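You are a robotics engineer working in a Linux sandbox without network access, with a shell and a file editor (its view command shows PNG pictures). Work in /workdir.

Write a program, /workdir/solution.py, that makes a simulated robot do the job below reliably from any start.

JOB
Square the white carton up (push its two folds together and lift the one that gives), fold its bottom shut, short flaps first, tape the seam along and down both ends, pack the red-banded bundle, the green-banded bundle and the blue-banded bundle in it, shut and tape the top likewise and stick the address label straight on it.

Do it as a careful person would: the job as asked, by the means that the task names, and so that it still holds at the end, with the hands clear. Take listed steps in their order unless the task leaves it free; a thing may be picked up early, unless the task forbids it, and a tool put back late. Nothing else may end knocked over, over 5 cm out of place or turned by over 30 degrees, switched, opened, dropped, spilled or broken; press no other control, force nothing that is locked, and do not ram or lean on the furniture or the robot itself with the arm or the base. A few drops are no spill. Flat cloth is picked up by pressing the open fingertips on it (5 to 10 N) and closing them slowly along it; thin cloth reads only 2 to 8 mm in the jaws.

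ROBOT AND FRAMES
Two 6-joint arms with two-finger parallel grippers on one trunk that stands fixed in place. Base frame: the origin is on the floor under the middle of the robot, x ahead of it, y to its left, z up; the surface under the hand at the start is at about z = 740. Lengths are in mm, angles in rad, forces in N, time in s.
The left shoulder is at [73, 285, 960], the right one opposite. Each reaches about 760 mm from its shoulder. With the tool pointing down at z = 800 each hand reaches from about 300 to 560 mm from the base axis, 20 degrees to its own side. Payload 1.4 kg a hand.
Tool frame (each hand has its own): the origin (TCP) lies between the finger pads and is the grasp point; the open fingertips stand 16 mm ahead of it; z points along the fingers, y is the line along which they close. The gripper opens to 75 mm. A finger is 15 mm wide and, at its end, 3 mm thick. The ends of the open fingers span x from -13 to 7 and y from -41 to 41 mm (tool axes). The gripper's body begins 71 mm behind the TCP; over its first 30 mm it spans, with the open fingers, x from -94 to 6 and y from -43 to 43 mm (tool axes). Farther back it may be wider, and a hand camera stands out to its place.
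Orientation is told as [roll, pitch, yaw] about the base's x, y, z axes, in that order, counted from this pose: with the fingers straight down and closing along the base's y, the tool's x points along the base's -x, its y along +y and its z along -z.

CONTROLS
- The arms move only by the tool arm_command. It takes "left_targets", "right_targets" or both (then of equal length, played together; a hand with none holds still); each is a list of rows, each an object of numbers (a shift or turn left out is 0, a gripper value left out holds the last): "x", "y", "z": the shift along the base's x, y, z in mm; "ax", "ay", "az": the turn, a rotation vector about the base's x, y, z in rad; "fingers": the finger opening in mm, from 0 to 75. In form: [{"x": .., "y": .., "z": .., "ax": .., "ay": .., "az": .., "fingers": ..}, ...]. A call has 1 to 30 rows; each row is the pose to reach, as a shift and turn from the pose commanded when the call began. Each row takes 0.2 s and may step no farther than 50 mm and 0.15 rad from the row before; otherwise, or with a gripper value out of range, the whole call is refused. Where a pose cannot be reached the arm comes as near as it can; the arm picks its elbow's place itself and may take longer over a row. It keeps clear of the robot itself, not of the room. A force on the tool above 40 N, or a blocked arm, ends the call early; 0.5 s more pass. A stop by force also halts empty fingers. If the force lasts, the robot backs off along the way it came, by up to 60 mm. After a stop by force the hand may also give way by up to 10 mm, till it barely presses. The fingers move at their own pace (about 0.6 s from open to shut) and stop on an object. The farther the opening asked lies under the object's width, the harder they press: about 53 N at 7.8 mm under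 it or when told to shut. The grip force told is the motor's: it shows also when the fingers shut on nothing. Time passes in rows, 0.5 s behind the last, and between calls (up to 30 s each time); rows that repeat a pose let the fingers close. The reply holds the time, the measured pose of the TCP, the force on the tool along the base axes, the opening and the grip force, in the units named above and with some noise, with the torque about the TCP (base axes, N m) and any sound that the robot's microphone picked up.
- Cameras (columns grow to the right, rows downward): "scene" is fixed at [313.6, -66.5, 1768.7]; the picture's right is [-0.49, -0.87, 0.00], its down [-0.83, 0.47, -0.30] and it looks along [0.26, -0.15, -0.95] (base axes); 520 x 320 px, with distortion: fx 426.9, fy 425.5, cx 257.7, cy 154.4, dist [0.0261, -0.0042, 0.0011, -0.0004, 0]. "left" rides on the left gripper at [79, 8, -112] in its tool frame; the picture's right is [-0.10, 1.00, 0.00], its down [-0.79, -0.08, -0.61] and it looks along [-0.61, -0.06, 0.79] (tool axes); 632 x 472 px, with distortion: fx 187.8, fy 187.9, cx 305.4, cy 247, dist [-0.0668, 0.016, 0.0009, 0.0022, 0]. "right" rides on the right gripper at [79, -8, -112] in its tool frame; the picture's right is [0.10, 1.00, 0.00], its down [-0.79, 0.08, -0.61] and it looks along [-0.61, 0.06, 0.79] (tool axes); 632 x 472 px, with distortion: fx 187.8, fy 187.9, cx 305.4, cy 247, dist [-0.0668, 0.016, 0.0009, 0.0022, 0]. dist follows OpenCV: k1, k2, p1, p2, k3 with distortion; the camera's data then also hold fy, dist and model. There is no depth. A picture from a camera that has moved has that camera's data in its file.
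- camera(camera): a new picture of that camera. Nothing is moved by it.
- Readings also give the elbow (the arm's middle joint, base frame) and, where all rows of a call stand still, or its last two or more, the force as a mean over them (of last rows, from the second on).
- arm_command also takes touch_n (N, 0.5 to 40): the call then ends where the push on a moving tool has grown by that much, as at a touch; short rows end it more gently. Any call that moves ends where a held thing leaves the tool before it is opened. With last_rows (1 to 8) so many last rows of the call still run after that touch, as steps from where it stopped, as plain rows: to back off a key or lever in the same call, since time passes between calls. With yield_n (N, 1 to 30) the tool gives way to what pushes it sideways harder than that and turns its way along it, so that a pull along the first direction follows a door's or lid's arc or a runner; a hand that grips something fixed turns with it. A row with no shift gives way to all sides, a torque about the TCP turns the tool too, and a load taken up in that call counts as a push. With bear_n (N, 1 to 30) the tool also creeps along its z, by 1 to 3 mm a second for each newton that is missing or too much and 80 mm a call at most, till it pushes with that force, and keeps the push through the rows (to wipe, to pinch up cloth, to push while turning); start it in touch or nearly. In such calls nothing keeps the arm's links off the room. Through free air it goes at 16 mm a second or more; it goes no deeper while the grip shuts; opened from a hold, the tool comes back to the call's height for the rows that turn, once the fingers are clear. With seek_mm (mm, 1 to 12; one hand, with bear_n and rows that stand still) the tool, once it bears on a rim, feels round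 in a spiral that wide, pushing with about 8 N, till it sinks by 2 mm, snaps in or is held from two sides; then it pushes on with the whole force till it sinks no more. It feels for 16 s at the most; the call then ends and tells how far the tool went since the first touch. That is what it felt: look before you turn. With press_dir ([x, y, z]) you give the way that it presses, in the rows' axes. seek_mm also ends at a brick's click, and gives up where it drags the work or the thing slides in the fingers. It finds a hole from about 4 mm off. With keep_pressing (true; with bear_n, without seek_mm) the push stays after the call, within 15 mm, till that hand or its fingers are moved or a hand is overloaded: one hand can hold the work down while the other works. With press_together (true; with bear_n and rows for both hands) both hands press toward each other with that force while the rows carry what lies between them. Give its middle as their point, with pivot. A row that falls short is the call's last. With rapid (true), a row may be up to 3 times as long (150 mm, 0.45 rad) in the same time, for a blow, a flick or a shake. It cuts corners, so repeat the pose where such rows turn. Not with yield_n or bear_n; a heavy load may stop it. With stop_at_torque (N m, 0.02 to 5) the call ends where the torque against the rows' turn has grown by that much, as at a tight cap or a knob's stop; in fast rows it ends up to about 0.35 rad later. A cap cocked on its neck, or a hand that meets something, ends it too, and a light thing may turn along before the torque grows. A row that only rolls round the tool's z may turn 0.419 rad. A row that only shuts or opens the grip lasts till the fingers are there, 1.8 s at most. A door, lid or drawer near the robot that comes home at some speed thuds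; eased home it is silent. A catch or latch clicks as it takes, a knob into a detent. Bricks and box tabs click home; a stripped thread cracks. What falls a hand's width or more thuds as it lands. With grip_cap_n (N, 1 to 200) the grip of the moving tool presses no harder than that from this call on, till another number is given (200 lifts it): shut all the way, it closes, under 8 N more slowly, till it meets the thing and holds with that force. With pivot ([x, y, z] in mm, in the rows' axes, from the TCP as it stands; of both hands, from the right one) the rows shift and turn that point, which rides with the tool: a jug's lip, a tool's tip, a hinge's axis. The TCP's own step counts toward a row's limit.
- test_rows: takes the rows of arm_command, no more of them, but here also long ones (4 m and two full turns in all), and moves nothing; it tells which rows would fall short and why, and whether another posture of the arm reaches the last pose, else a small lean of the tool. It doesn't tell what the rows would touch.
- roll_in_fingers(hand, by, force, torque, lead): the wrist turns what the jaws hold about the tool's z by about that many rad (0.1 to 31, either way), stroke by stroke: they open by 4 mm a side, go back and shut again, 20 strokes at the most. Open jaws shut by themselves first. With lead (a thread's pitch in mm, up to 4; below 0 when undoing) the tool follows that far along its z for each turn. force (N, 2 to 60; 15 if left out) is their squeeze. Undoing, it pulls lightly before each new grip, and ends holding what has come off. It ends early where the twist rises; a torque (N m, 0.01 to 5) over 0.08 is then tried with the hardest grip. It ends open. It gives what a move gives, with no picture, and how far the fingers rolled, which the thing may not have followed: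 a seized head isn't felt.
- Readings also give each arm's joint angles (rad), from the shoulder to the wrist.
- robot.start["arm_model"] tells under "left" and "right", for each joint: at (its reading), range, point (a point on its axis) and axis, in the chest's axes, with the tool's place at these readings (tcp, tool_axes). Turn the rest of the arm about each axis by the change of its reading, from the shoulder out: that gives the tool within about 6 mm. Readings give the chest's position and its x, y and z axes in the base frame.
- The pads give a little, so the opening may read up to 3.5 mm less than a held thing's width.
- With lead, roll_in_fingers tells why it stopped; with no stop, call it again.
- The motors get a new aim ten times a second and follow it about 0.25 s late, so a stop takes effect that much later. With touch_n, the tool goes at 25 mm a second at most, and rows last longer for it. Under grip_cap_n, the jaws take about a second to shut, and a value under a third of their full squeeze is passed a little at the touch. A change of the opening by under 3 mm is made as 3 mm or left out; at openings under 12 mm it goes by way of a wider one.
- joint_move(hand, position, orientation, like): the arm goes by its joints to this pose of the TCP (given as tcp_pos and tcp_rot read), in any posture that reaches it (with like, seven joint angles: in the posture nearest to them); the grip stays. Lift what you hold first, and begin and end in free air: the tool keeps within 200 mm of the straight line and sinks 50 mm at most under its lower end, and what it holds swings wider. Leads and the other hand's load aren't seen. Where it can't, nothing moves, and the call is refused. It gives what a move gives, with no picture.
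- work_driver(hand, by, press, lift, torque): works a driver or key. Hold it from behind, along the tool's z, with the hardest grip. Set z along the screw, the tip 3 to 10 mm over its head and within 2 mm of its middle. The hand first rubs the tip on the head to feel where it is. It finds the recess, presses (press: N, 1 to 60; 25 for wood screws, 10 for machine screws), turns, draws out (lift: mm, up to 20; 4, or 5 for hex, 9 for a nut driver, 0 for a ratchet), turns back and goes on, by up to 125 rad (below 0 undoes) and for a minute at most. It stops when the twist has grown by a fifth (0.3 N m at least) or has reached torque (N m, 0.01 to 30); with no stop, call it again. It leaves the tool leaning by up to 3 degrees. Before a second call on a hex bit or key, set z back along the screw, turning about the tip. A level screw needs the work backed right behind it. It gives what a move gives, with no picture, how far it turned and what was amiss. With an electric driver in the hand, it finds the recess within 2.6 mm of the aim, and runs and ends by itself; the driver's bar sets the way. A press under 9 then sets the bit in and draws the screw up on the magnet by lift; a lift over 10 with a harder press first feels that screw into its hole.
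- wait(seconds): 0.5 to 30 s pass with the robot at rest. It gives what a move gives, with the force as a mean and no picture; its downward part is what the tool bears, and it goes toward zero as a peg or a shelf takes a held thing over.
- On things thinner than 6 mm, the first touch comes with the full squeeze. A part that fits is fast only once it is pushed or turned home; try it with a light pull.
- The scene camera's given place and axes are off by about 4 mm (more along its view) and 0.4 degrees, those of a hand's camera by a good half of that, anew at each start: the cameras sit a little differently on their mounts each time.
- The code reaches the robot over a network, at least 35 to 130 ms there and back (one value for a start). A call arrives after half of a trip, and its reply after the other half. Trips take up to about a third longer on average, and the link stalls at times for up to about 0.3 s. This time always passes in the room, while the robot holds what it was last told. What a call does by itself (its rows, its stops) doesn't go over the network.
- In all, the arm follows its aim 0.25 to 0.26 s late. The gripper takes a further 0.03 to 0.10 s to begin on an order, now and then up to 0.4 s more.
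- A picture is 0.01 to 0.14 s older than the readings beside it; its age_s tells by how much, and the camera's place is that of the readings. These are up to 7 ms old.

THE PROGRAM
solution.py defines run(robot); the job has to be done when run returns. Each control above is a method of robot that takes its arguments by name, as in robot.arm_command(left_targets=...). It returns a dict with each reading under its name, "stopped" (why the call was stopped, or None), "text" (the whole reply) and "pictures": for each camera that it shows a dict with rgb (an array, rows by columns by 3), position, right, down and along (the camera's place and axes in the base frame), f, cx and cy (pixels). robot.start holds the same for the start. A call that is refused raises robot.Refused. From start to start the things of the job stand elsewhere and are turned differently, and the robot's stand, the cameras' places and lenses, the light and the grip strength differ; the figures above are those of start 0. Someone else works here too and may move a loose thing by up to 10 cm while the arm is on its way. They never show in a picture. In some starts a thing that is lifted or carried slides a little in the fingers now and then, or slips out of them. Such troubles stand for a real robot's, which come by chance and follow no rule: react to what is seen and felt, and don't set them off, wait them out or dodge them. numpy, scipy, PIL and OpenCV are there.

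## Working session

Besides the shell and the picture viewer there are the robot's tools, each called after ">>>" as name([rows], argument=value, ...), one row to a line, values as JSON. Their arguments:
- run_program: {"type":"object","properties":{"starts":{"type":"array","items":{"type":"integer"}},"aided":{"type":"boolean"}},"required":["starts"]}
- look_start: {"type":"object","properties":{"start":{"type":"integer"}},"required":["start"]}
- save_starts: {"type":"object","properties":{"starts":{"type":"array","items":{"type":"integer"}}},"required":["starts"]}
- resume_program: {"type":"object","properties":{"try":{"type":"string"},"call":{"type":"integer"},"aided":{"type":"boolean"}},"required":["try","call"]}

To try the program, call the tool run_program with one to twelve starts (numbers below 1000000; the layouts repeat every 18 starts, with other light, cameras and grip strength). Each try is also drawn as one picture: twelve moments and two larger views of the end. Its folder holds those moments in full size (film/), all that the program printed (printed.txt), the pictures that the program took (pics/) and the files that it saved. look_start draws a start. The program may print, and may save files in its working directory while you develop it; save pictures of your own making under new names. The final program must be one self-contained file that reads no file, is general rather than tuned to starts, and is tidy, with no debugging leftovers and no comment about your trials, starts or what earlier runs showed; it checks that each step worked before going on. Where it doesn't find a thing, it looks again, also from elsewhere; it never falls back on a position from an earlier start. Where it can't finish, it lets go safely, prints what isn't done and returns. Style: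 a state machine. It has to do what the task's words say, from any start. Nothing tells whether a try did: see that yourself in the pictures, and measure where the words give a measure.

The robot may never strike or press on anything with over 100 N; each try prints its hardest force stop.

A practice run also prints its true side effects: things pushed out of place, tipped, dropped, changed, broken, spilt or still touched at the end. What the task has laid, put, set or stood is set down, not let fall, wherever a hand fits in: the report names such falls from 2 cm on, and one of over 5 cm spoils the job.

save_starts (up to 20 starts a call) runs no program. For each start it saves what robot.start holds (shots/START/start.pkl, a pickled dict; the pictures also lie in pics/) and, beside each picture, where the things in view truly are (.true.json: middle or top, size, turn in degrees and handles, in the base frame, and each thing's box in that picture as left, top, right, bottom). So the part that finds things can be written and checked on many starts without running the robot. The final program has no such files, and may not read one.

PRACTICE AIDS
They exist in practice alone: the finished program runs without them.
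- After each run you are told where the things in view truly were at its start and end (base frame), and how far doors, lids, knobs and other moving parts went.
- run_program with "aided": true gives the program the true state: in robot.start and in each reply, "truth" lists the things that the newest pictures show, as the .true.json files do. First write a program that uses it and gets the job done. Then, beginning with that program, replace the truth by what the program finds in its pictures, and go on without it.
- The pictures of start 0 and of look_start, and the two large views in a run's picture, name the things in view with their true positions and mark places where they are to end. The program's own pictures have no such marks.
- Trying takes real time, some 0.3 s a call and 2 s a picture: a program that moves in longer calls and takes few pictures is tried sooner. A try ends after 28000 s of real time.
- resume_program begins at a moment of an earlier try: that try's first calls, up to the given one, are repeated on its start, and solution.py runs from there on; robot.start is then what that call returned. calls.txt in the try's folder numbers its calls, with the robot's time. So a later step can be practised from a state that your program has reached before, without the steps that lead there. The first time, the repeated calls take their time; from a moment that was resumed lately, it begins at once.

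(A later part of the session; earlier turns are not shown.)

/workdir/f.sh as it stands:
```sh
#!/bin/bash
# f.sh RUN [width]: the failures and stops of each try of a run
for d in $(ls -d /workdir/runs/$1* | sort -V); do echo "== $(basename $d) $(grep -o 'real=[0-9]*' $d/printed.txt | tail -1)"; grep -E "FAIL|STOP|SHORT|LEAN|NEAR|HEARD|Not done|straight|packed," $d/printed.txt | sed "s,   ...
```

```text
truly, at the end (base frame, mm): white carton middle [325.0, -242.0, 792.0], turned 92.0 degrees; address label middle [374.0, -239.0, 846.0], turned -177.0 degrees; white carton left top flap middle [403.0, -311.0, 839.0], turned to 89.7 degrees (shut 90.0, open 0.0); white carton front top flap middle [363.0, -241.0, 843.0], turned to 90.0 degrees (shut 90.0, open 0.0); white carton left wall middle [406.0, -349.0, 792.0], turned to 88.0 degrees (shut 90.0, open 0.0); red tape gun middle [234.0, -530.0, 769.0], turned -30.0 degrees; white carton back top flap middle [440.0, -233.0, 843.0], turned to 89.5 degrees (shut 90.0, open 0.0); white carton right top flap middle [400.0, -163.0, 839.0], turned to 89.7 degrees (shut 90.0, open 0.0); white carton back wall middle [478.0, -231.0, 792.0], turned to 92.0 degrees (shut 90.0, open 0.0)
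truly, parts that move: white carton back wall turns from 90 (shut) to 0 (open) degrees: 178 at the start, 45 to 178 on the way, 92 at the end; white carton back bottom flap turns from 90 (shut) to 0 (open) degrees: 0 at the start, -4.6 to 90.3 on the way, 90 at the end; white carton back top flap turns from 90 (shut) to 0 (open) degrees: 0 at the start, -1.5 to 90.3 on the way, 89.5 at the end; white carton left wall turns from 90 (shut) to 0 (open) degrees: 2 at the start, 2 to 135 on the way, 88 at the end; white carton front bottom flap turns from 90 (shut) to 0 (open) degrees: 0 at the start, -1.5 to 90 on the way, 90 at the end; white carton front top flap turns from 90 (shut) to 0 (open) degrees: 0 at the start, -1.9 to 90.3 on the way, 90 at the end; white carton left bottom flap turns from 90 (shut) to 0 (open) degrees: 0 at the start, -5.4 to 99.8 on the way, 89.7 at the end; white carton left top flap turns from 90 (shut) to 0 (open) degrees: 0 at the start, 0 to 98.8 on the way, 89.7 at the end

start 152: the program ran to its end; ended at 1245 s after 556 calls; force stops 0; side effects: bundle red is still touched; bundle green is still touched; bundle blue is still touched; picture: runs/120_start152/film.png
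truly, at the start (base frame, mm): white carton middle [256.0, -212.0, 742.0], turned -128.0 degrees; red-banded bundle middle [496.0, 60.0, 757.0], turned -149.0 degrees; white carton inside top [221.0, -184.0, 818.0], turned -128.0 degrees; green-banded bundle middle [533.0, -80.0, 757.0], turned 131.0 degrees; blue-banded bundle middle [448.0, -121.0, 757.0], turned -61.0 degrees; address label middle [660.0, -149.0, 815.0], turned -109.0 degrees; white carton left top flap middle [345.0, -237.0, 748.0], turned to 0.0 degrees (shut 90.0, open 0.0); white carton left wall middle [278.0, -184.0, 748.0], turned to 2.0 degrees (shut 90.0, open 0.0); white carton front top flap middle [326.0, -267.0, 742.0], turned to 0.0 degrees (shut 90.0, open 0.0); white carton left bottom flap middle [212.0, -131.0, 748.0], turned to 0.0 degrees (shut 90.0, open 0.0); white carton front bottom flap middle [187.0, -156.0, 742.0], turned to 0.0 degrees (shut 90.0, open 0.0); white carton back top flap middle [232.0, -384.0, 751.0], turned to 0.0 degrees (shut 90.0, open 0.0); white carton back wall middle [163.0, -329.0, 751.0], turned to 178.0 degrees (shut 90.0, open 0.0); white carton back bottom flap middle [93.0, -274.0, 751.0], turned to 0.0 degrees (shut 90.0, open 0.0); carton leaflet middle [509.0, -487.0, 873.0], turned -126.0 degrees; label feeder middle [684.0, -158.0, 777.0], turned -109.0 degrees
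truly, at the end (base frame, mm): white carton middle [455.0, -224.0, 866.0], turned 79.0 degrees; red-banded bundle middle [115.0, 84.0, 873.0], turned 166.0 degrees; white carton inside top [380.0, -209.0, 911.0], turned 79.0 degrees; green-banded bundle middle [112.0, -6.0, 873.0], turned -15.0 degrees; blue-banded bundle middle [115.0, -103.0, 873.0], turned 0.0 degrees; address label middle [660.0, -149.0, 815.0], turned -109.0 degrees; white carton back bottom flap middle [340.0, -208.0, 917.0], turned to 90.0 degrees (shut 90.0, open 0.0); white carton left bottom flap middle [363.0, -284.0, 913.0], turned to 89.7 degrees (shut 90.0, open 0.0); white carton front bottom flap middle [417.0, -217.0, 917.0], turned to 89.8 degrees (shut 90.0, open 0.0); white carton right bottom flap middle [395.0, -140.0, 913.0], turned to 89.7 degrees (shut 90.0, open 0.0); white carton back wall middle [303.0, -200.0, 866.0], turned to 87.7 degrees (shut 90.0, open 0.0); white carton left wall middle [357.0, -322.0, 866.0], turned to 92.3 degrees (shut 90.0, open 0.0); white carton right wall middle [400.0, -103.0, 866.0], turned to 92.3 degrees (shut 90.0, open 0.0); white carton back top flap middle [303.0, -200.0, 778.0], turned to 0.0 degrees (shut 90.0, open 0.0); white carton left top flap middle [357.0, -322.0, 782.0], turned to -0.1 degrees (shut 90.0, open 0.0); white carton front top flap middle [455.0, -224.0, 778.0], turned to 0.3 degrees (shut 90.0, open 0.0)
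truly, parts that move: white carton left top flap turns from 90 (shut) to 0 (open) degrees: 0 at the start, -0.1 to 0 on the way, -0.1 at the end; white carton left wall turns from 90 (shut) to 0 (open) degrees: 2 at the start, 2 to 135 on the way, 92.3 at the end; white carton front top flap turns from 90 (shut) to 0 (open) degrees: 0 at the start, -1.9 to 3.9 on the way, 0.3 at the end; white carton left bottom flap turns from 90 (shut) to 0 (open) degrees: 0 at the start, -5.6 to 99.6 on the way, 89.7 at the end; white carton front bottom flap turns from 90 (shut) to 0 (open) degrees: 0 at the start, -1.5 to 90 on the way, 89.8 at the end; white carton back top flap turns from 90 (shut) to 0 (open) degrees: 0 at the start, -1.4 to 4.7 on the way, 0 at the end; white carton back wall turns from 90 (shut) to 0 (open) degrees: 178 at the start, 45 to 178 on the way, 87.7 at the end; white carton back bottom flap turns from 90 (shut) to 0 (open) degrees: 0 at the start, -3.2 to 90.3 on the way, 90 at the end

start 156: the program ran to its end; ended at 1429 s after 738 calls; force stops 0; side effects: none; picture: runs/120_start156/film.png
truly, at the start (base frame, mm): red-banded bundle middle [666.0, -38.0, 757.0], turned -79.0 degrees; white carton inside top [321.0, -184.0, 818.0], turned -121.0 degrees; green-banded bundle middle [521.0, -51.0, 757.0], turned 118.0 degrees; blue-banded bundle middle [588.0, -323.0, 757.0], turned 115.0 degrees; address label middle [741.0, -181.0, 815.0], turned -140.0 degrees; white carton back wall middle [282.0, -335.0, 751.0], turned to 178.0 degrees (shut 90.0, open 0.0); white carton left bottom flap middle [305.0, -133.0, 748.0], turned to 0.0 degrees (shut 90.0, open 0.0); white carton left wall middle [378.0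, -177.0, 748.0], turned to 2.0 degrees (shut 90.0, open 0.0); white carton back bottom flap middle [206.0, -289.0, 751.0], turned to 0.0 degrees (shut 90.0, open 0.0); white carton front bottom flap middle [284.0, -161.0, 742.0], turned to 0.0 degrees (shut 90.0, open 0.0); white carton back top flap middle [358.0, -381.0, 751.0], turned to 0.0 degrees (shut 90.0, open 0.0); white carton front top flap middle [436.0, -253.0, 742.0], turned to 0.0 degrees (shut 90.0, open 0.0); white carton left top flap middle [450.0, -220.0, 748.0], turned to 0.0 degrees (shut 90.0, open 0.0); red tape gun middle [193.0, -541.0, 769.0], turned -36.0 degrees
truly, at the end (base frame, mm): white carton middle [234.0, -225.0, 792.0], turned 66.0 degrees; address label middle [333.0, -268.0, 845.0], turned -26.0 degrees; white carton left top flap middle [274.0, -320.0, 839.0], turned to 89.7 degrees (shut 90.0, open 0.0); white carton back top flap middle [342.0, -266.0, 843.0], turned to 89.7 degrees (shut 90.0, open 0.0); white carton front top flap middle [269.0, -241.0, 843.0], turned to 89.9 degrees (shut 90.0, open 0.0); white carton left wall middle [260.0, -356.0, 792.0], turned to 87.4 degrees (shut 90.0, open 0.0); white carton back wall middle [377.0, -282.0, 792.0], turned to 92.6 degrees (shut 90.0, open 0.0); white carton right top flap middle [337.0, -187.0, 839.0], turned to 89.7 degrees (shut 90.0, open 0.0); red tape gun middle [198.0, -543.0, 769.0], turned -35.0 degrees; white carton right wall middle [351.0, -152.0, 792.0], turned to 87.4 degrees (shut 90.0, open 0.0)
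truly, parts that move: white carton back wall turns from 90 (shut) to 0 (open) degrees: 178 at the start, 45 to 178 on the way, 92.6 at the end; white carton left bottom flap turns from 90 (shut) to 0 (open) degrees: 0 at the start, -5.7 to 96.7 on the way, 89.7 at the end; white carton left wall turns from 90 (shut) to 0 (open) degrees: 2 at the start, 2 to 135 on the way, 87.4 at the end; white carton back bottom flap turns from 90 (shut) to 0 (open) degrees: 0 at the start, -4.4 to 90.2 on the way, 90 at the end; white carton front bottom flap turns from 90 (shut) to 0 (open) degrees: 0 at the start, -1.5 to 90 on the way, 90 at the end; white carton back top flap turns from 90 (shut) to 0 (open) degrees: 0 at the start, -2.6 to 90 on the way, 89.7 at the end; white carton front top flap turns from 90 (shut) to 0 (open) degrees: 0 at the start, -1.3 to 90.3 on the way, 89.9 at the end; white carton left top flap turns from 90 (shut) to 0 (open) degrees: 0 at the start, 0 to 96.7 on the way, 89.7 at the end

start 157: the program ran to its end; ended at 1716 s after 836 calls; force stops 0; side effects: none; picture: runs/120_start157/film.png
truly, at the start (base frame, mm): red-banded bundle middle [554.0, -23.0, 757.0], turned 110.0 degrees; white carton inside top [300.0, -204.0, 818.0], turned -134.0 degrees; green-banded bundle middle [442.0, -66.0, 757.0], turned -23.0 degrees; blue-banded bundle middle [533.0, -218.0, 757.0], turned 125.0 degrees; address label middle [667.0, -175.0, 815.0], turned -138.0 degrees; white carton left wall middle [357.0, -209.0, 748.0], turned to 2.0 degrees (shut 90.0, open 0.0); white carton left bottom flap middle [296.0, -150.0, 748.0], turned to 0.0 degrees (shut 90.0, open 0.0); white carton front bottom flap middle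 [269.0, -173.0, 742.0], turned to 0.0 degrees (shut 90.0, open 0.0); white carton back wall middle [229.0, -342.0, 751.0], turned to 178.0 degrees (shut 90.0, open 0.0); white carton left top flap middle [418.0, -268.0, 748.0], turned to 0.0 degrees (shut 90.0, open 0.0); white carton front top flap middle [397.0, -296.0, 742.0], turned to 0.0 degrees (shut 90.0, open 0.0); white carton back bottom flap middle [165.0, -281.0, 751.0], turned to 0.0 degrees (shut 90.0, open 0.0); white carton back top flap middle [293.0, -404.0, 751.0], turned to 0.0 degrees (shut 90.0, open 0.0); carton leaflet middle [522.0, -499.0, 873.0], turned -136.0 degrees; label feeder middle [685.0, -195.0, 777.0], turned -138.0 degrees; red tape gun middle [122.0, -594.0, 769.0], turned -29.0 degrees
truly, at the end (base frame, mm): white carton middle [310.0, -230.0, 792.0], turned 81.0 degrees; address label middle [355.0, -237.0, 845.0], turned 170.0 degrees; white carton left top flap middle [373.0, -312.0, 839.0], turned to 89.7 degrees (shut 90.0, open 0.0); white carton front top flap middle [348.0, -237.0, 843.0], turned to 90.0 degrees (shut 90.0, open 0.0); white carton left wall middle [368.0, -350.0, 792.0], turned to 87.4 degrees (shut 90.0, open 0.0); white carton back top flap middle [425.0, -243.0, 843.0], turned to 89.7 degrees (shut 90.0, open 0.0); carton leaflet middle [522.0, -499.0, 873.0], turned -136.0 degrees; white carton right top flap middle [400.0, -167.0, 839.0], turned to 89.7 degrees (shut 90.0, open 0.0); white carton back wall middle [463.0, -249.0, 792.0], turned to 92.6 degrees (shut 90.0, open 0.0); red tape gun middle [118.0, -593.0, 769.0], turned -28.0 degrees
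truly, parts that move: white carton left wall turns from 90 (shut) to 0 (open) degrees: 2 at the start, 2 to 135 on the way, 87.4 at the end; white carton left bottom flap turns from 90 (shut) to 0 (open) degrees: 0 at the start, -5.5 to 96.1 on the way, 89.7 at the end; white carton front bottom flap turns from 90 (shut) to 0 (open) degrees: 0 at the start, -1.9 to 90 on the way, 90 at the end; white carton back wall turns from 90 (shut) to 0 (open) degrees: 178 at the start, 45 to 178 on the way, 92.6 at the end; white carton left top flap turns from 90 (shut) to 0 (open) degrees: 0 at the start, 0 to 98.3 on the way, 89.7 at the end; white carton front top flap turns from 90 (shut) to 0 (open) degrees: 0 at the start, -8.5 to 90.3 on the way, 90 at the end; white carton back bottom flap turns from 90 (shut) to 0 (open) degrees: 0 at the start, -6.8 to 90.3 on the way, 90 at the end; white carton back top flap turns from 90 (shut) to 0 (open) degrees: 0 at the start, -2.2 to 90 on the way, 89.7 at the end

start 158: the program ran to its end; ended at 1669 s after 843 calls; force stops 0; side effects: none; picture: runs/120_start158/film.png
truly, at the start (base frame, mm): red-banded bundle middle [593.0, 50.0, 757.0], turned -37.0 degrees; white carton inside top [280.0, -216.0, 818.0], turned -135.0 degrees; green-banded bundle middle [368.0, -28.0, 757.0], turned -131.0 degrees; blue-banded bundle middle [453.0, -84.0, 757.0], turned 21.0 degrees; address label middle [590.0, -110.0, 815.0], turned -135.0 degrees; white carton left wall middle [336.0, -223.0, 748.0], turned to 2.0 degrees (shut 90.0, open 0.0); white carton left bottom flap middle [276.0, -163.0, 748.0], turned to 0.0 degrees (shut 90.0, open 0.0); white carton left top flap middle [396.0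, -283.0, 748.0], turned to 0.0 degrees (shut 90.0, open 0.0); white carton front bottom flap middle [248.0, -185.0, 742.0], turned to 0.0 degrees (shut 90.0, open 0.0); white carton front top flap middle [374.0, -310.0, 742.0], turned to 0.0 degrees (shut 90.0, open 0.0); white carton back wall middle [205.0, -354.0, 751.0], turned to 178.0 degrees (shut 90.0, open 0.0); white carton back bottom flap middle [142.0, -291.0, 751.0], turned to 0.0 degrees (shut 90.0, open 0.0); white carton back top flap middle [268.0, -416.0, 751.0], turned to 0.0 degrees (shut 90.0, open 0.0); carton leaflet middle [505.0, -547.0, 873.0], turned -135.0 degrees; label feeder middle [609.0, -128.0, 777.0], turned -135.0 degrees; red tape gun middle [30.0, -548.0, 769.0], turned -35.0 degrees
truly, at the end (base frame, mm): white carton middle [333.0, -235.0, 792.0], turned 86.0 degrees; address label middle [375.0, -243.0, 845.0], turned 176.0 degrees; white carton left top flap middle [407.0, -317.0, 839.0], turned to 89.7 degrees (shut 90.0, open 0.0); white carton front top flap middle [371.0, -238.0, 843.0], turned to 90.0 degrees (shut 90.0, open 0.0); white carton left wall middle [403.0, -355.0, 792.0], turned to 92.3 degrees (shut 90.0, open 0.0); white carton back top flap middle [448.0, -249.0, 843.0], turned to 89.9 degrees (shut 90.0, open 0.0); carton leaflet middle [505.0, -547.0, 873.0], turned -135.0 degrees; white carton right top flap middle [413.0, -169.0, 839.0], turned to 89.7 degrees (shut 90.0, open 0.0); white carton back wall middle [486.0, -251.0, 792.0], turned to 87.7 degrees (shut 90.0, open 0.0)
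truly, parts that move: white carton left wall turns from 90 (shut) to 0 (open) degrees: 2 at the start, 2 to 135 on the way, 92.3 at the end; white carton left bottom flap turns from 90 (shut) to 0 (open) degrees: 0 at the start, -5.3 to 98.5 on the way, 89.7 at the end; white carton left top flap turns from 90 (shut) to 0 (open) degrees: 0 at the start, 0 to 98.9 on the way, 89.7 at the end; white carton front bottom flap turns from 90 (shut) to 0 (open) degrees: 0 at the start, -2.4 to 90 on the way, 90 at the end; white carton front top flap turns from 90 (shut) to 0 (open) degrees: 0 at the start, -1 to 90.3 on the way, 90 at the end; white carton back wall turns from 90 (shut) to 0 (open) degrees: 178 at the start, 45 to 178 on the way, 87.7 at the end; white carton back bottom flap turns from 90 (shut) to 0 (open) degrees: 0 at the start, -4.7 to 90.3 on the way, 90 at the end; white carton back top flap turns from 90 (shut) to 0 (open) degrees: 0 at the start, -2.3 to 90.1 on the way, 89.9 at the end

start 161: the program ran to its end; ended at 1711 s after 835 calls; force stops 0; side effects: none; picture: runs/120_start161/film.png
truly, at the start (base frame, mm): white carton middle [388.0, -292.0, 742.0], turned -117.0 degrees; red-banded bundle middle [671.0, -99.0, 757.0], turned 14.0 degrees; white carton inside top [348.0, -271.0, 818.0], turned -117.0 degrees; green-banded bundle middle [536.0, -51.0, 757.0], turned 14.0 degrees; blue-banded bundle middle [632.0, -246.0, 757.0], turned -13.0 degrees; address label middle [773.0, -175.0, 815.0], turned -120.0 degrees; white carton left wall middle [404.0, -260.0, 748.0], turned to 2.0 degrees (shut 90.0, open 0.0); white carton front bottom flap middle [309.0, -251.0, 742.0], turned to 0.0 degrees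 (shut 90.0, open 0.0); white carton left bottom flap middle [329.0, -221.0, 748.0], turned to 0.0 degrees (shut 90.0, open 0.0); white carton back wall middle [319.0, -425.0, 751.0], turned to 178.0 degrees (shut 90.0, open 0.0); white carton back bottom flap middle [240.0, -384.0, 751.0], turned to 0.0 degrees (shut 90.0, open 0.0); white carton left top flap middle [480.0, -299.0, 748.0], turned to 0.0 degrees (shut 90.0, open 0.0); white carton front top flap middle [467.0, -332.0, 742.0], turned to 0.0 degrees (shut 90.0, open 0.0); white carton right bottom flap middle [228.0, -417.0, 744.0], turned to -0.0 degrees (shut 90.0, open 0.0); white carton back top flap middle [398.0, -466.0, 751.0], turned to 0.0 degrees (shut 90.0, open 0.0); carton leaflet middle [643.0, -530.0, 873.0], turned -140.0 degrees
truly, at the end (base frame, mm): white carton middle [361.0, -299.0, 792.0], turned 74.0 degrees; address label middle [407.0, -305.0, 845.0], turned -16.0 degrees; white carton left top flap middle [414.0, -391.0, 839.0], turned to 89.8 degrees (shut 90.0, open 0.0); white carton front top flap middle [398.0, -309.0, 843.0], turned to 90.1 degrees (shut 90.0, open 0.0); white carton left wall middle [404.0, -427.0, 792.0], turned to 89.7 degrees (shut 90.0, open 0.0); white carton back top flap middle [472.0, -330.0, 843.0], turned to 89.5 degrees (shut 90.0, open 0.0); white carton right top flap middle [455.0, -249.0, 839.0], turned to 89.8 degrees (shut 90.0, open 0.0); white carton back wall middle [509.0, -341.0, 792.0], turned to 90.3 degrees (shut 90.0, open 0.0); red tape gun middle [238.0, -655.0, 769.0], turned -42.0 degrees
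truly, parts that move: white carton left wall turns from 90 (shut) to 0 (open) degrees: 2 at the start, 2 to 135 on the way, 89.7 at the end; white carton front bottom flap turns from 90 (shut) to 0 (open) degrees: 0 at the start, -1.5 to 90 on the way, 90 at the end; white carton left bottom flap turns from 90 (shut) to 0 (open) degrees: 0 at the start, -5.3 to 100.5 on the way, 89.7 at the end; white carton back wall turns from 90 (shut) to 0 (open) degrees: 178 at the start, 45 to 178 on the way, 90.3 at the end; white carton back bottom flap turns from 90 (shut) to 0 (open) degrees: 0 at the start, -5.1 to 90.3 on the way, 90 at the end; white carton left top flap turns from 90 (shut) to 0 (open) degrees: 0 at the start, 0 to 97.5 on the way, 89.8 at the end; white carton front top flap turns from 90 (shut) to 0 (open) degrees: 0 at the start, -1.8 to 90.3 on the way, 90.1 at the end; white carton right bottom flap turns from 90 (shut) to 0 (open) degrees: -0 at the start, -0 to 103.3 on the way, 89.7 at the end
```

```bash
cd /workdir; ./f.sh 120 170 14
```

```text
== 120_start144 real=3322
 85 the blue-banded bundle is not where it was @shelve:1708 < bring_on:1694 < to_shelf:1641 < move_bundle:1628
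NEAR 111 right wall -11
HEARD 382 snap
HEARD 657 snap, rip
HEARD 663 snap
The carton is packed, taped and labelled.
== 120_start146 real=2519
 100 the blue-banded bundle lies beyond this grip @shelve:1708 < bring_on:1694 < to_shelf:1641 < move_bundle:1628
 351 the tape gun has slid in the fingers @take_gun:2423
STOP 419 stopped in row 9 (right hand): the arm was blocked; the commanded pose is now the measured one
HEARD 419 rip, snap
 422 Stopped a move was cut short: stopped in row 9 (right hand): the arm was blocked; the commanded pose is now the measured one @tape:2599 < feel:2577 < roll:2572 < fol
STOP 425 stopped in row 29 (right hand): the held thing left the tool; the commanded pose is now the measured one
 435 the tape does not keep the flaps shut @check_tape:2633
STOP 555 stopped in row 9 (right hand): the arm was blocked; the commanded pose is now the measured one
HEARD 555 rip, snap
 558 Stopped a move was cut short: stopped in row 9 (right hand): the arm was blocked; the commanded pose is now the measured one @tape:2599 < feel:2577 < roll:2572 < fol
== 120_start147 real=3475
 87 the green-banded bundle is not where it was @shelve:1708 < bring_on:1694 < to_shelf:1641 < move_bundle:1628
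 309 the carton gives way under the gun @tape:2604 < feel:2579
 327 the tape does not run down the right end @check_tape:2644
NEAR 437 right wall -6
NEAR 439 right wall -7
HEARD 455 snap
HEARD 724 rip, snap, rip
SHORT 725 right row 3 (row 3: the arm would meet the other arm; short by 10.0 mm and 0.052 rad)
 725 Stopped a move was cut short: right hand out of reach, approached as far as the arm can @tape:2621 < roll:2572 < follow:519
SHORT 747 right row 3 (row 3: joint 4 at its end (1 is at the shoulder); short by 17.0 mm and 0.105 rad)
 759 the tape gun is lost @return_gun:2443 < find_gun:2310
== 120_start148 real=3199
 71 the red-banded bundle is not where it was @shelve:1708 < bring_on:1694 < to_shelf:1641 < move_bundle:1628
HEARD 369 snap
HEARD 646 rip, snap, rip
HEARD 652 snap
The carton is packed, taped and labelled.
== 120_start149 real=3747
HEARD 364 snap
HEARD 714 rip, snap, rip
HEARD 720 snap
STOP 750 stopped in row 3 (right hand): the force on the tool passed its limit at 42 N (the readings are from after the stop); the commanded pose is now the me
STOP 790 stopped in row 2 (right hand): the force on the tool passed its limit at 40 N (the readings are from after the stop); the commanded pose is now the me
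STOP 794 stopped in row 3 (right hand): the force on the tool passed its limit at 40 N (the readings are from after the stop); the commanded pose is now the me
STOP 798 stopped in row 3 (right hand): the force on the tool passed its limit at 40 N (the readings are from after the stop); the commanded pose is now the me
 801 the right arm is stopped on its way @return_gun:2451 < move_gun:2412 < lay_gun:2354 < travel:686
STOP 804 stopped in row 4 (right hand): the force on the tool passed its limit at 40 N (the readings are from after the stop); the commanded pose is now the me
STOP 846 stopped in row 3 (right hand): the force on the tool passed its limit at 40 N (the readings are from after the stop); the commanded pose is now the me
STOP 850 stopped in row 3 (right hand): the force on the tool passed its limit at 40 N (the readings are from after the stop); the commanded pose is now the me
The carton is packed, taped and labelled.
== 120_start150 real=3354
HEARD 400 snap
HEARD 683 rip, snap, rip
HEARD 689 snap
The carton is packed, taped and labelled.
== 120_start151 real=3403
HEARD 360 snap
HEARD 652 rip, snap, rip
HEARD 658 snap
The carton is packed, taped and labelled.
== 120_start152 real=2927
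SHORT 133 right row 2 (row 2: the arm would meet the robot's body; short by 3.0 mm and 0.0 rad)
 135 Stopped a move was cut short: right hand out of reach, approached as far as the arm can @square_up:1835 < follow:519
 192 the carton's flap was not gripped @stand_up:2059 < carry_carton:1978 < pinch_flap:1972
HEARD 473 snap
 488 the tape does not run down the right end @check_tape:2644
 535 the carton is not to be seen @line_up:2066 < g:3308 < find_carton:1903
 556 the carton is not to be seen @line_up:2066 < g:3308 < find_carton:1903
== 120_start156 real=3315
STOP 104 stopped in row 24 (right hand): the arm was blocked (hand on something outside); the commanded pose is now the measured one
 106 Stopped a move was cut short: stopped in row 24 (right hand): the arm was blocked (hand on something outside); the commanded pose is now the measured one @shelve:170
 111 the red-banded bundle is not where it was @shelve:1708 < bring_on:1694 < draw_nearer:1682 < draw_along:1491
STOP 294 stopped in row 8 (right hand): the arm was blocked (arm near the robot's body); the commanded pose is now the measured one
HEARD 361 snap
HEARD 625 rip, snap, rip
HEARD 631 snap
The carton is packed, taped and labelled.
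== 120_start157 real=3686
HEARD 465 snap
HEARD 761 rip, snap, rip
HEARD 767 snap
The carton is packed, taped and labelled.
== 120_start158 real=3758
 72 the green-banded bundle is not where it was @shelve:1708 < bring_on:1694 < to_shelf:1641 < move_bundle:1628
STOP 81 stopped in row 3 (left hand): the held thing left the tool; the commanded pose is now the measured one
 83 something has slipped from the left hand @shelve:1708 < bring_on:1694 < to_shelf:1641 < move_bundle:1628
NEAR 128 right wall -14
NEAR 130 right wall -15
NEAR 131 right wall -13
NEAR 132 right wall -12
HEARD 477 snap
HEARD 767 rip, snap, rip
STOP 773 stopped in row 30 (right hand): the arm was blocked; the commanded pose is now the measured one
HEARD 773 snap
The carton is packed, taped and labelled.
== 120_start161 real=3680
 173 the carton's flap was not gripped @stand_up:2059 < carry_carton:1978 < pinch_flap:1972
HEARD 425 snap
HEARD 704 rip, snap, rip
HEARD 710 snap
 790 the left arm finds no place to look from @stick_label:3022 < aim_label:3004 < look_from:1326 < viewpoints:1321
 793 the left arm finds no place to look from @stick_label:3022 < aim_label:3004 < look_from:1326 < viewpoints:1321
The carton is packed, taped and labelled.
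```

```bash
cd /workdir; ls runs/120_start144 runs/120_start144/film | head -50; ls runs/ | tail -30; wc -l src/*.py
```

```text
runs/120_start144:
calls.txt
film
film.png
log.pkl
pics
printed.txt
shots.pkl
solution.py
state.pkl

runs/120_start144/film:
00_0s.png
01_52s.png
02_103s.png
03_161s.png
04_228s.png
05_328s.png
06_513s.png
07_715s.png
08_887s.png
09_1055s.png
10_1305s.png
11_1452s.png
117_start118
117_start120
117_start121
117_start122
117_start124
118_start128
118_start130
118_start131
118_start132
118_start134
118_start135
118_start136
118_start138
118_start139
118_start140
118_start141
118_start142
119_start2
120_start144
120_start146
120_start147
120_start148
120_start149
120_start150
120_start151
120_start152
120_start156
120_start157
120_start158
120_start161
   358 src/a_core.py
   339 src/b_body.py
   286 src/c_see.py
   159 src/d_carton.py
   157 src/dbg.py
    16 src/e1.py
     7 src/e2.py
    19 src/e3.py
    11 src/e4.py
    23 src/e5.py
    45 src/e6.py
    74 src/e_things.py
   116 src/f_job.py
   119 src/g_survey.py
   258 src/h_bundles.py
   152 src/i_open.py
   218 src/j_stand.py
   177 src/k_shut.py
   196 src/l_gun.py
   194 src/l_tape.py
   135 src/m_flip.py
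    68 src/n_pack.py
   229 src/o_label.py
    98 src/w_run.py
  3454 total
```

```bash
cd /workdir; cat src/l_tape.py
```

```text
# ---------------------------------------------------------------- taping

ROLLER, ROLLER_RADIUS = np.array([108.0, -59, 0]), 12.5
TAPE_TRACK = [(140, -41, 85), (131, 22, 85), (25, 15, 82), (-104, 15, 18), (-133, 20, 10), (-126, -21, -10),
              (-126, -55, 0), (-126, -55, 45), (-160, -55, 40)]     # the roller's x and z, and the handle's rise


def gun_pose(x, z, rise):
    """The gun in the lid's frame, its handle leading to the left."""
    return placed([x, 0, z], about(Y, rise * DEG) @ about(X, math.pi / 2), ROLLER)


def held_balls(grip, balls):
    return np.column_stack([grip.local(balls[:, :3]), balls[:, 3]])


def taping_scores(job, poses):
    """Scores an array of poses of the standing carton for the gun's getting round it."""
    grip = gun_grip(tilt=-3)
    track = stack([Carton(Pose()).lid @ gun_pose(*mark) @ grip for mark in TAPE_TRACK])
    score = job.rate(job.right, poses[:, None] @ track, opening=22, load=held_balls(grip, GUN_BALLS),
                     ignore=('arm', 'carton')).min(1)
    rim = grid(span(113, 56), span(78, 78), (25, 75))
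    foot = poses.at(rim) * [1, 1, 0] + (TABLE + rim[:, 2:]) * Z
    crossing = (poses.p[:, 1] + 235) / 100      # farther to the right, the forearms meet as the left end is taped
    return np.min([score, job.table_room(foot, ('carton',), 45) / 25, crossing], 0)


def work_scores(job, poses):
    """Scores an array of poses of the standing carton for being packed, shut and taped there."""
    carton = Carton(Pose())
    bridge = bridge_step(carton, 0, 0, -10).pose
    tasks = [(job.left, [long_step(carton, side, angle, roll, 0).pose + 20 * Z * (angle == 0)
                         for side in LONG for angle, roll in ((0, 12), (90, 0))], 75),
             (job.right, [bridge_step(carton, 85, 0).pose, bridge, latch_step(carton, 4, 0).pose], 0)]
    if poses.p[0, 2] < ON_FLAPS - 30:
        tasks.append((job.right, [packing_path(colour)[k] @ PACK_GRIPS[colour][0] for colour in BANDS for k in (0, -1)], 60))
    scores = [job.rate(arm, poses[:, None] @ stack(keys), opening=opening, load=NO_LOAD, ignore=('arm', 'carton')).min(1)
              for arm, keys, opening in tasks]
    centres, radii = job.right.balls(job.right.reach(poses @ bridge)[0])
    wrist = carton.blocks()[f'carton back flap {TOP}'].distance(poses.inverse().at(centres[:, :LINKS])) - radii[:LINKS]
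    return np.min(scores + [taping_scores(job, poses), (wrist.min(-1) - 1) / 12], 0)


def work_place(job, height):
    """The best pose for the standing carton, with room for its being set down a little off."""
    xs, ys, yaws = range(380, 521, 14), range(-224, -83, 12), range(-104, -71, 4)
    poses = slid(Pose(height * Z), grid(xs, ys, yaws))
    score = np.clip(work_scores(job, poses), -0.5, 1).reshape(len(xs), len(ys), -1)
    return poses[(uniform_filter(score, 3, mode='constant') + 0.3 * score).argmax()]


def swing(job):
    """Swings the shut carton about its left end, where the left hand holds it, if the gun would not get round it."""
    arm, carton, angles = job.right, job.carton, span(24, 2)
    pivot = Pose(carton.pose.at(-95 * X))
    swings = pivot @ Pose(R=about(Z, angles * DEG)) @ pivot.inverse()
    scores = np.minimum(taping_scores(job, swings @ carton.pose), 0.9)
    best = (uniform_filter(scores, 3) - np.abs(angles) / 200).argmax()
    job.trace('swing', np.round(scores[::2], 1), angles[best])
    if scores[angles == 0] > min(0.5, scores[best] - 0.15):
        return take_gun
    wall = carton.wall('front' if angles[best] > 0 else 'back')
    out = wall.R[:, 2]
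    poses = join(*(placed(wall.at([0, up, BOARD + 10]) + 90 * carton.pose.R[:, 0], TURNS, TIP) for up in (0, 28)))
    gaps = hand_room(carton, poses, 0)
    poses = (poses + -gaps[:, None] * out)[gaps > -6]
    ways = join(poses[None] + 20 * out, swings[[best], None] @ poses)
    score = job.rate(arm, ways, opening=0, touching=True, ignore=('carton',)).min(0) - 0.2 * poses.R[:, :, 2] @ out
    pose = poses[score.argmax()]
    job.trace(score.max(), pose.R[:, 2])
    job.travel(arm, pose + 20 * out, 0)
    job.move(arm, pose, speed=60)
    job.move(arm, swings[best] @ pose, push=-2 * out, speed=40)
    job.settle(arm, 4, 2)
    job.trace('swung')
    job.move(arm, swings[best] @ pose + 30 * out)
    job.note_carton(carton.at(swings[best] @ carton.pose))
    find_carton(job)
    return swing


def steadying_step(job, carton, steps):
    """The left fingertips press stiffly on the lid, near the seam and clear of some steps of the right arm."""
    (left, right), turns = job.arms, TURNS[TURNS[:, 2, 2] < -0.4]
    push = -13 * Z - 3.5 * carton.pose.R[:, 0]
    poses = join(*(placed(carton.lid.at(spot), turns, TIP) for spot in grid((-15, -45, -75), span(50, 25), [BOARD])))
    poses = poses[left.reach(poses + 45 * Z)[1] > 0.03]
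    poses = poses[job.rate(left, poses, opening=0, touching=True, ignore=('arm',)) > 0.4]
    q, others = left.reach(poses)[0], right.reach(stack([step.pose for step in steps]))[0]
    sent = right.balls([*others, job.command(right, right.aim), *(job.command(right, step) for step in steps)],
                       load=NO_LOAD, as_read=True)
    room = job.clearance(left, q, 0, ignore=('carton',), other_q=others, touching=True)
    for force in (push * Z, push):
        torque = left.torques(q, force, TIP)
        strain = left.strain(q, force, TIP)
        ordered = q + torque / STIFFNESS / np.maximum(strain, 1)[:, None]
        room = np.minimum(room, apart(left.balls(ordered, 0, as_read=True), sent))
    aside = np.abs(carton.lid.local(poses.at(TIP))[:, 1])
    best = (np.minimum(room, 12) - np.maximum(10 * strain, 40 * strain - 30) - aside / 9).argmax()
    job.trace('steady', np.round([room.max(), room[best], strain[best]], 1), carton.lid.local(poses[best].at(TIP)))
    return Step(poses[best], push / max(strain[best], 1))


def tape(job):
    """Rolls the gun up the right end, along the seam and down the left end, and draws it off over its blade."""
    left, right = job.arms
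    carton, felt = job.carton, np.zeros(3)
    along, wall, top = carton.pose.R[:, 0], HALF[0] + BOARD + ROLLER_RADIUS, BOARD + ROLLER_RADIUS

    def step(x, z, rise, sideways=0, down=0):
        """The roller's place and the handle's rise, with the pushes along the carton and down."""
        pose = carton.lid @ (gun_pose(x, z, rise) + felt) @ right.grasp
        return Step(pose, sideways * along - down * Z, point=right.grasp.local(ROLLER))

    def roll(*marks):
        """Gives how far the roller ends off its aim."""
        job.follow({right: [step(*mark) for mark in marks]}, 45)
        job.trace(*np.round(marks[-1]))
        return lag(right) @ carton.pose.R

    def feel(*marks):
        off = roll(*marks)
        if norm(off) > 28:
            raise Failed('the carton gives way under the gun')
        return np.clip(off, -12, 12)

    def roll_steadied(push, mark):
        """Rolls on while the left hand pushes, as hard as the arms leave each other room for."""
        for part in (1, 0.85, 0.7, 0.5):
            with suppress(Stopped):
                if not np.array_equal(left.aim.push, part * push):
                    job.follow({left: [Step(steady.pose, part * push)]}, 60)
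                return roll(mark)
        return np.zeros(3)

    def postures(*marks):
        return right.reach(stack([step(*mark).pose for mark in marks]))[0]

    if not holds_lid(job):
        raise Failed('the left hand has lost its hold on the flaps')
    roll((140, -41, 85))
    job.settle(right)
    job.move(left, left.aim.pose, push=2 * along - 12 * Z, point=PADDLE)
    felt[0] = feel((wall, -41, 85, -3), (wall, -41, 85, -7), (wall, -41, 85, -7))[0]
    roll((wall, -13, 85, -6.5, -1))
    job.move(left, left.aim.pose, push=-12 * Z, point=PADDLE)
    roll((127, -13, 85), (131, 22, 85, 0, -1), (104, 22, 82))
    felt[2] = feel((104, top, 82), (104, top, 82, 0, 3))[2]
    felt[2] += feel((104, top, 82, 0, 7))[2] / 2
    roll((65, top, 82, -1, 7), (25, top, 82, -1, 7))

    job.follow({left: [Step(left.aim.pose), Step(left.aim.pose + (70 * Z - 40 * along))]}, 80)
    job.make_way(left, postures((25, top, 82), (-20, top, 60), (-65, top, 38), *TAPE_TRACK[3:]))
    ahead = np.clip(roll((-20, top, 60, -1, 7), (-55, top, 43, -1, 7), (-82, top, 29, -1, 7))[0], -12, 12)
    roll((-101 - ahead, top, 18, -1, 7))
    roll((-106, 18, 18), (-133, 20, 10), (-133, -21, -10))
    job.settle(right)

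    steady = steadying_step(job, carton, [step(-wall, -21, -10, 7.5), step(-wall, -55, 0, 7.5)])
    job.travel(left, steady.pose + 25 * Z, 0, margin=10)
    job.settle(left, 1.5)
    job.follow({left: [Step(steady.pose), Step(steady.pose, -4 * Z)]}, 60)
    felt[0] += np.clip(roll_steadied(0.85 * steady.push * Z, (-wall, -21, -10, 3))[0], -12, 12)
    felt[0] += np.clip(roll_steadied(steady.push, (-wall, -21, -10, 7.5))[0] - 8, 0, 25)
    roll_steadied(steady.push, (-wall, -55, 0, 7.5, 1))
    roll((-wall, -55, 0))
    job.follow({left: [Step(steady.pose), Step(steady.pose + 45 * Z)]}, 80)
    job.make_way(left, postures((-wall, -55, 0), (-wall, -55, 25), *TAPE_TRACK[-2:]))
    roll((-wall, -55, 52), (-160, -55, 45), (-190, -30, 35))
    return put_gun_down


def check_tape(job):
    """Sees that the lid stays shut by itself, and that the tape runs over it and down both ends."""
    job.rest(job.left)
    carton = find_carton(job, guesses=LID_GUESSES)
    if min(carton.angles[side, TOP] for side in LONG) < 80 * DEG:
        raise Failed('the tape does not keep the flaps shut')
    for arm, side in zip(job.arms[::-1], SHORT[::-1]):
        wall, across = carton.wall(side), span(42, 6)
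        rows = [wall.at(grid(across, [up], [BOARD + 1])) for up in (15, 28)]
        rows += [carton.lid.at(grid([x * SIDES[side][0]], across, [BOARD + 1])) for x in (60, 90)]
        job.rest(job.other(arm))
        shot = job.look_from(arm, np.vstack(rows), (130, 230), 0.85, side=unit(wall.R[:, 2] + Z))
        colours = shot.colour_at(warmth, np.array(rows))
        brown = colours > middle(colours[:, [0, 1, -2, -1]]) + 0.25
        job.trace(side, brown.sum(1), np.isnan(colours).sum(1))
        if ((brown | np.isnan(colours)).sum(1) < 4).any():
            raise Failed(f'the tape does not run down the {side} end')
    job.seams = 1 + carton.taped
    return return_gun if carton.taped else turn_over
```

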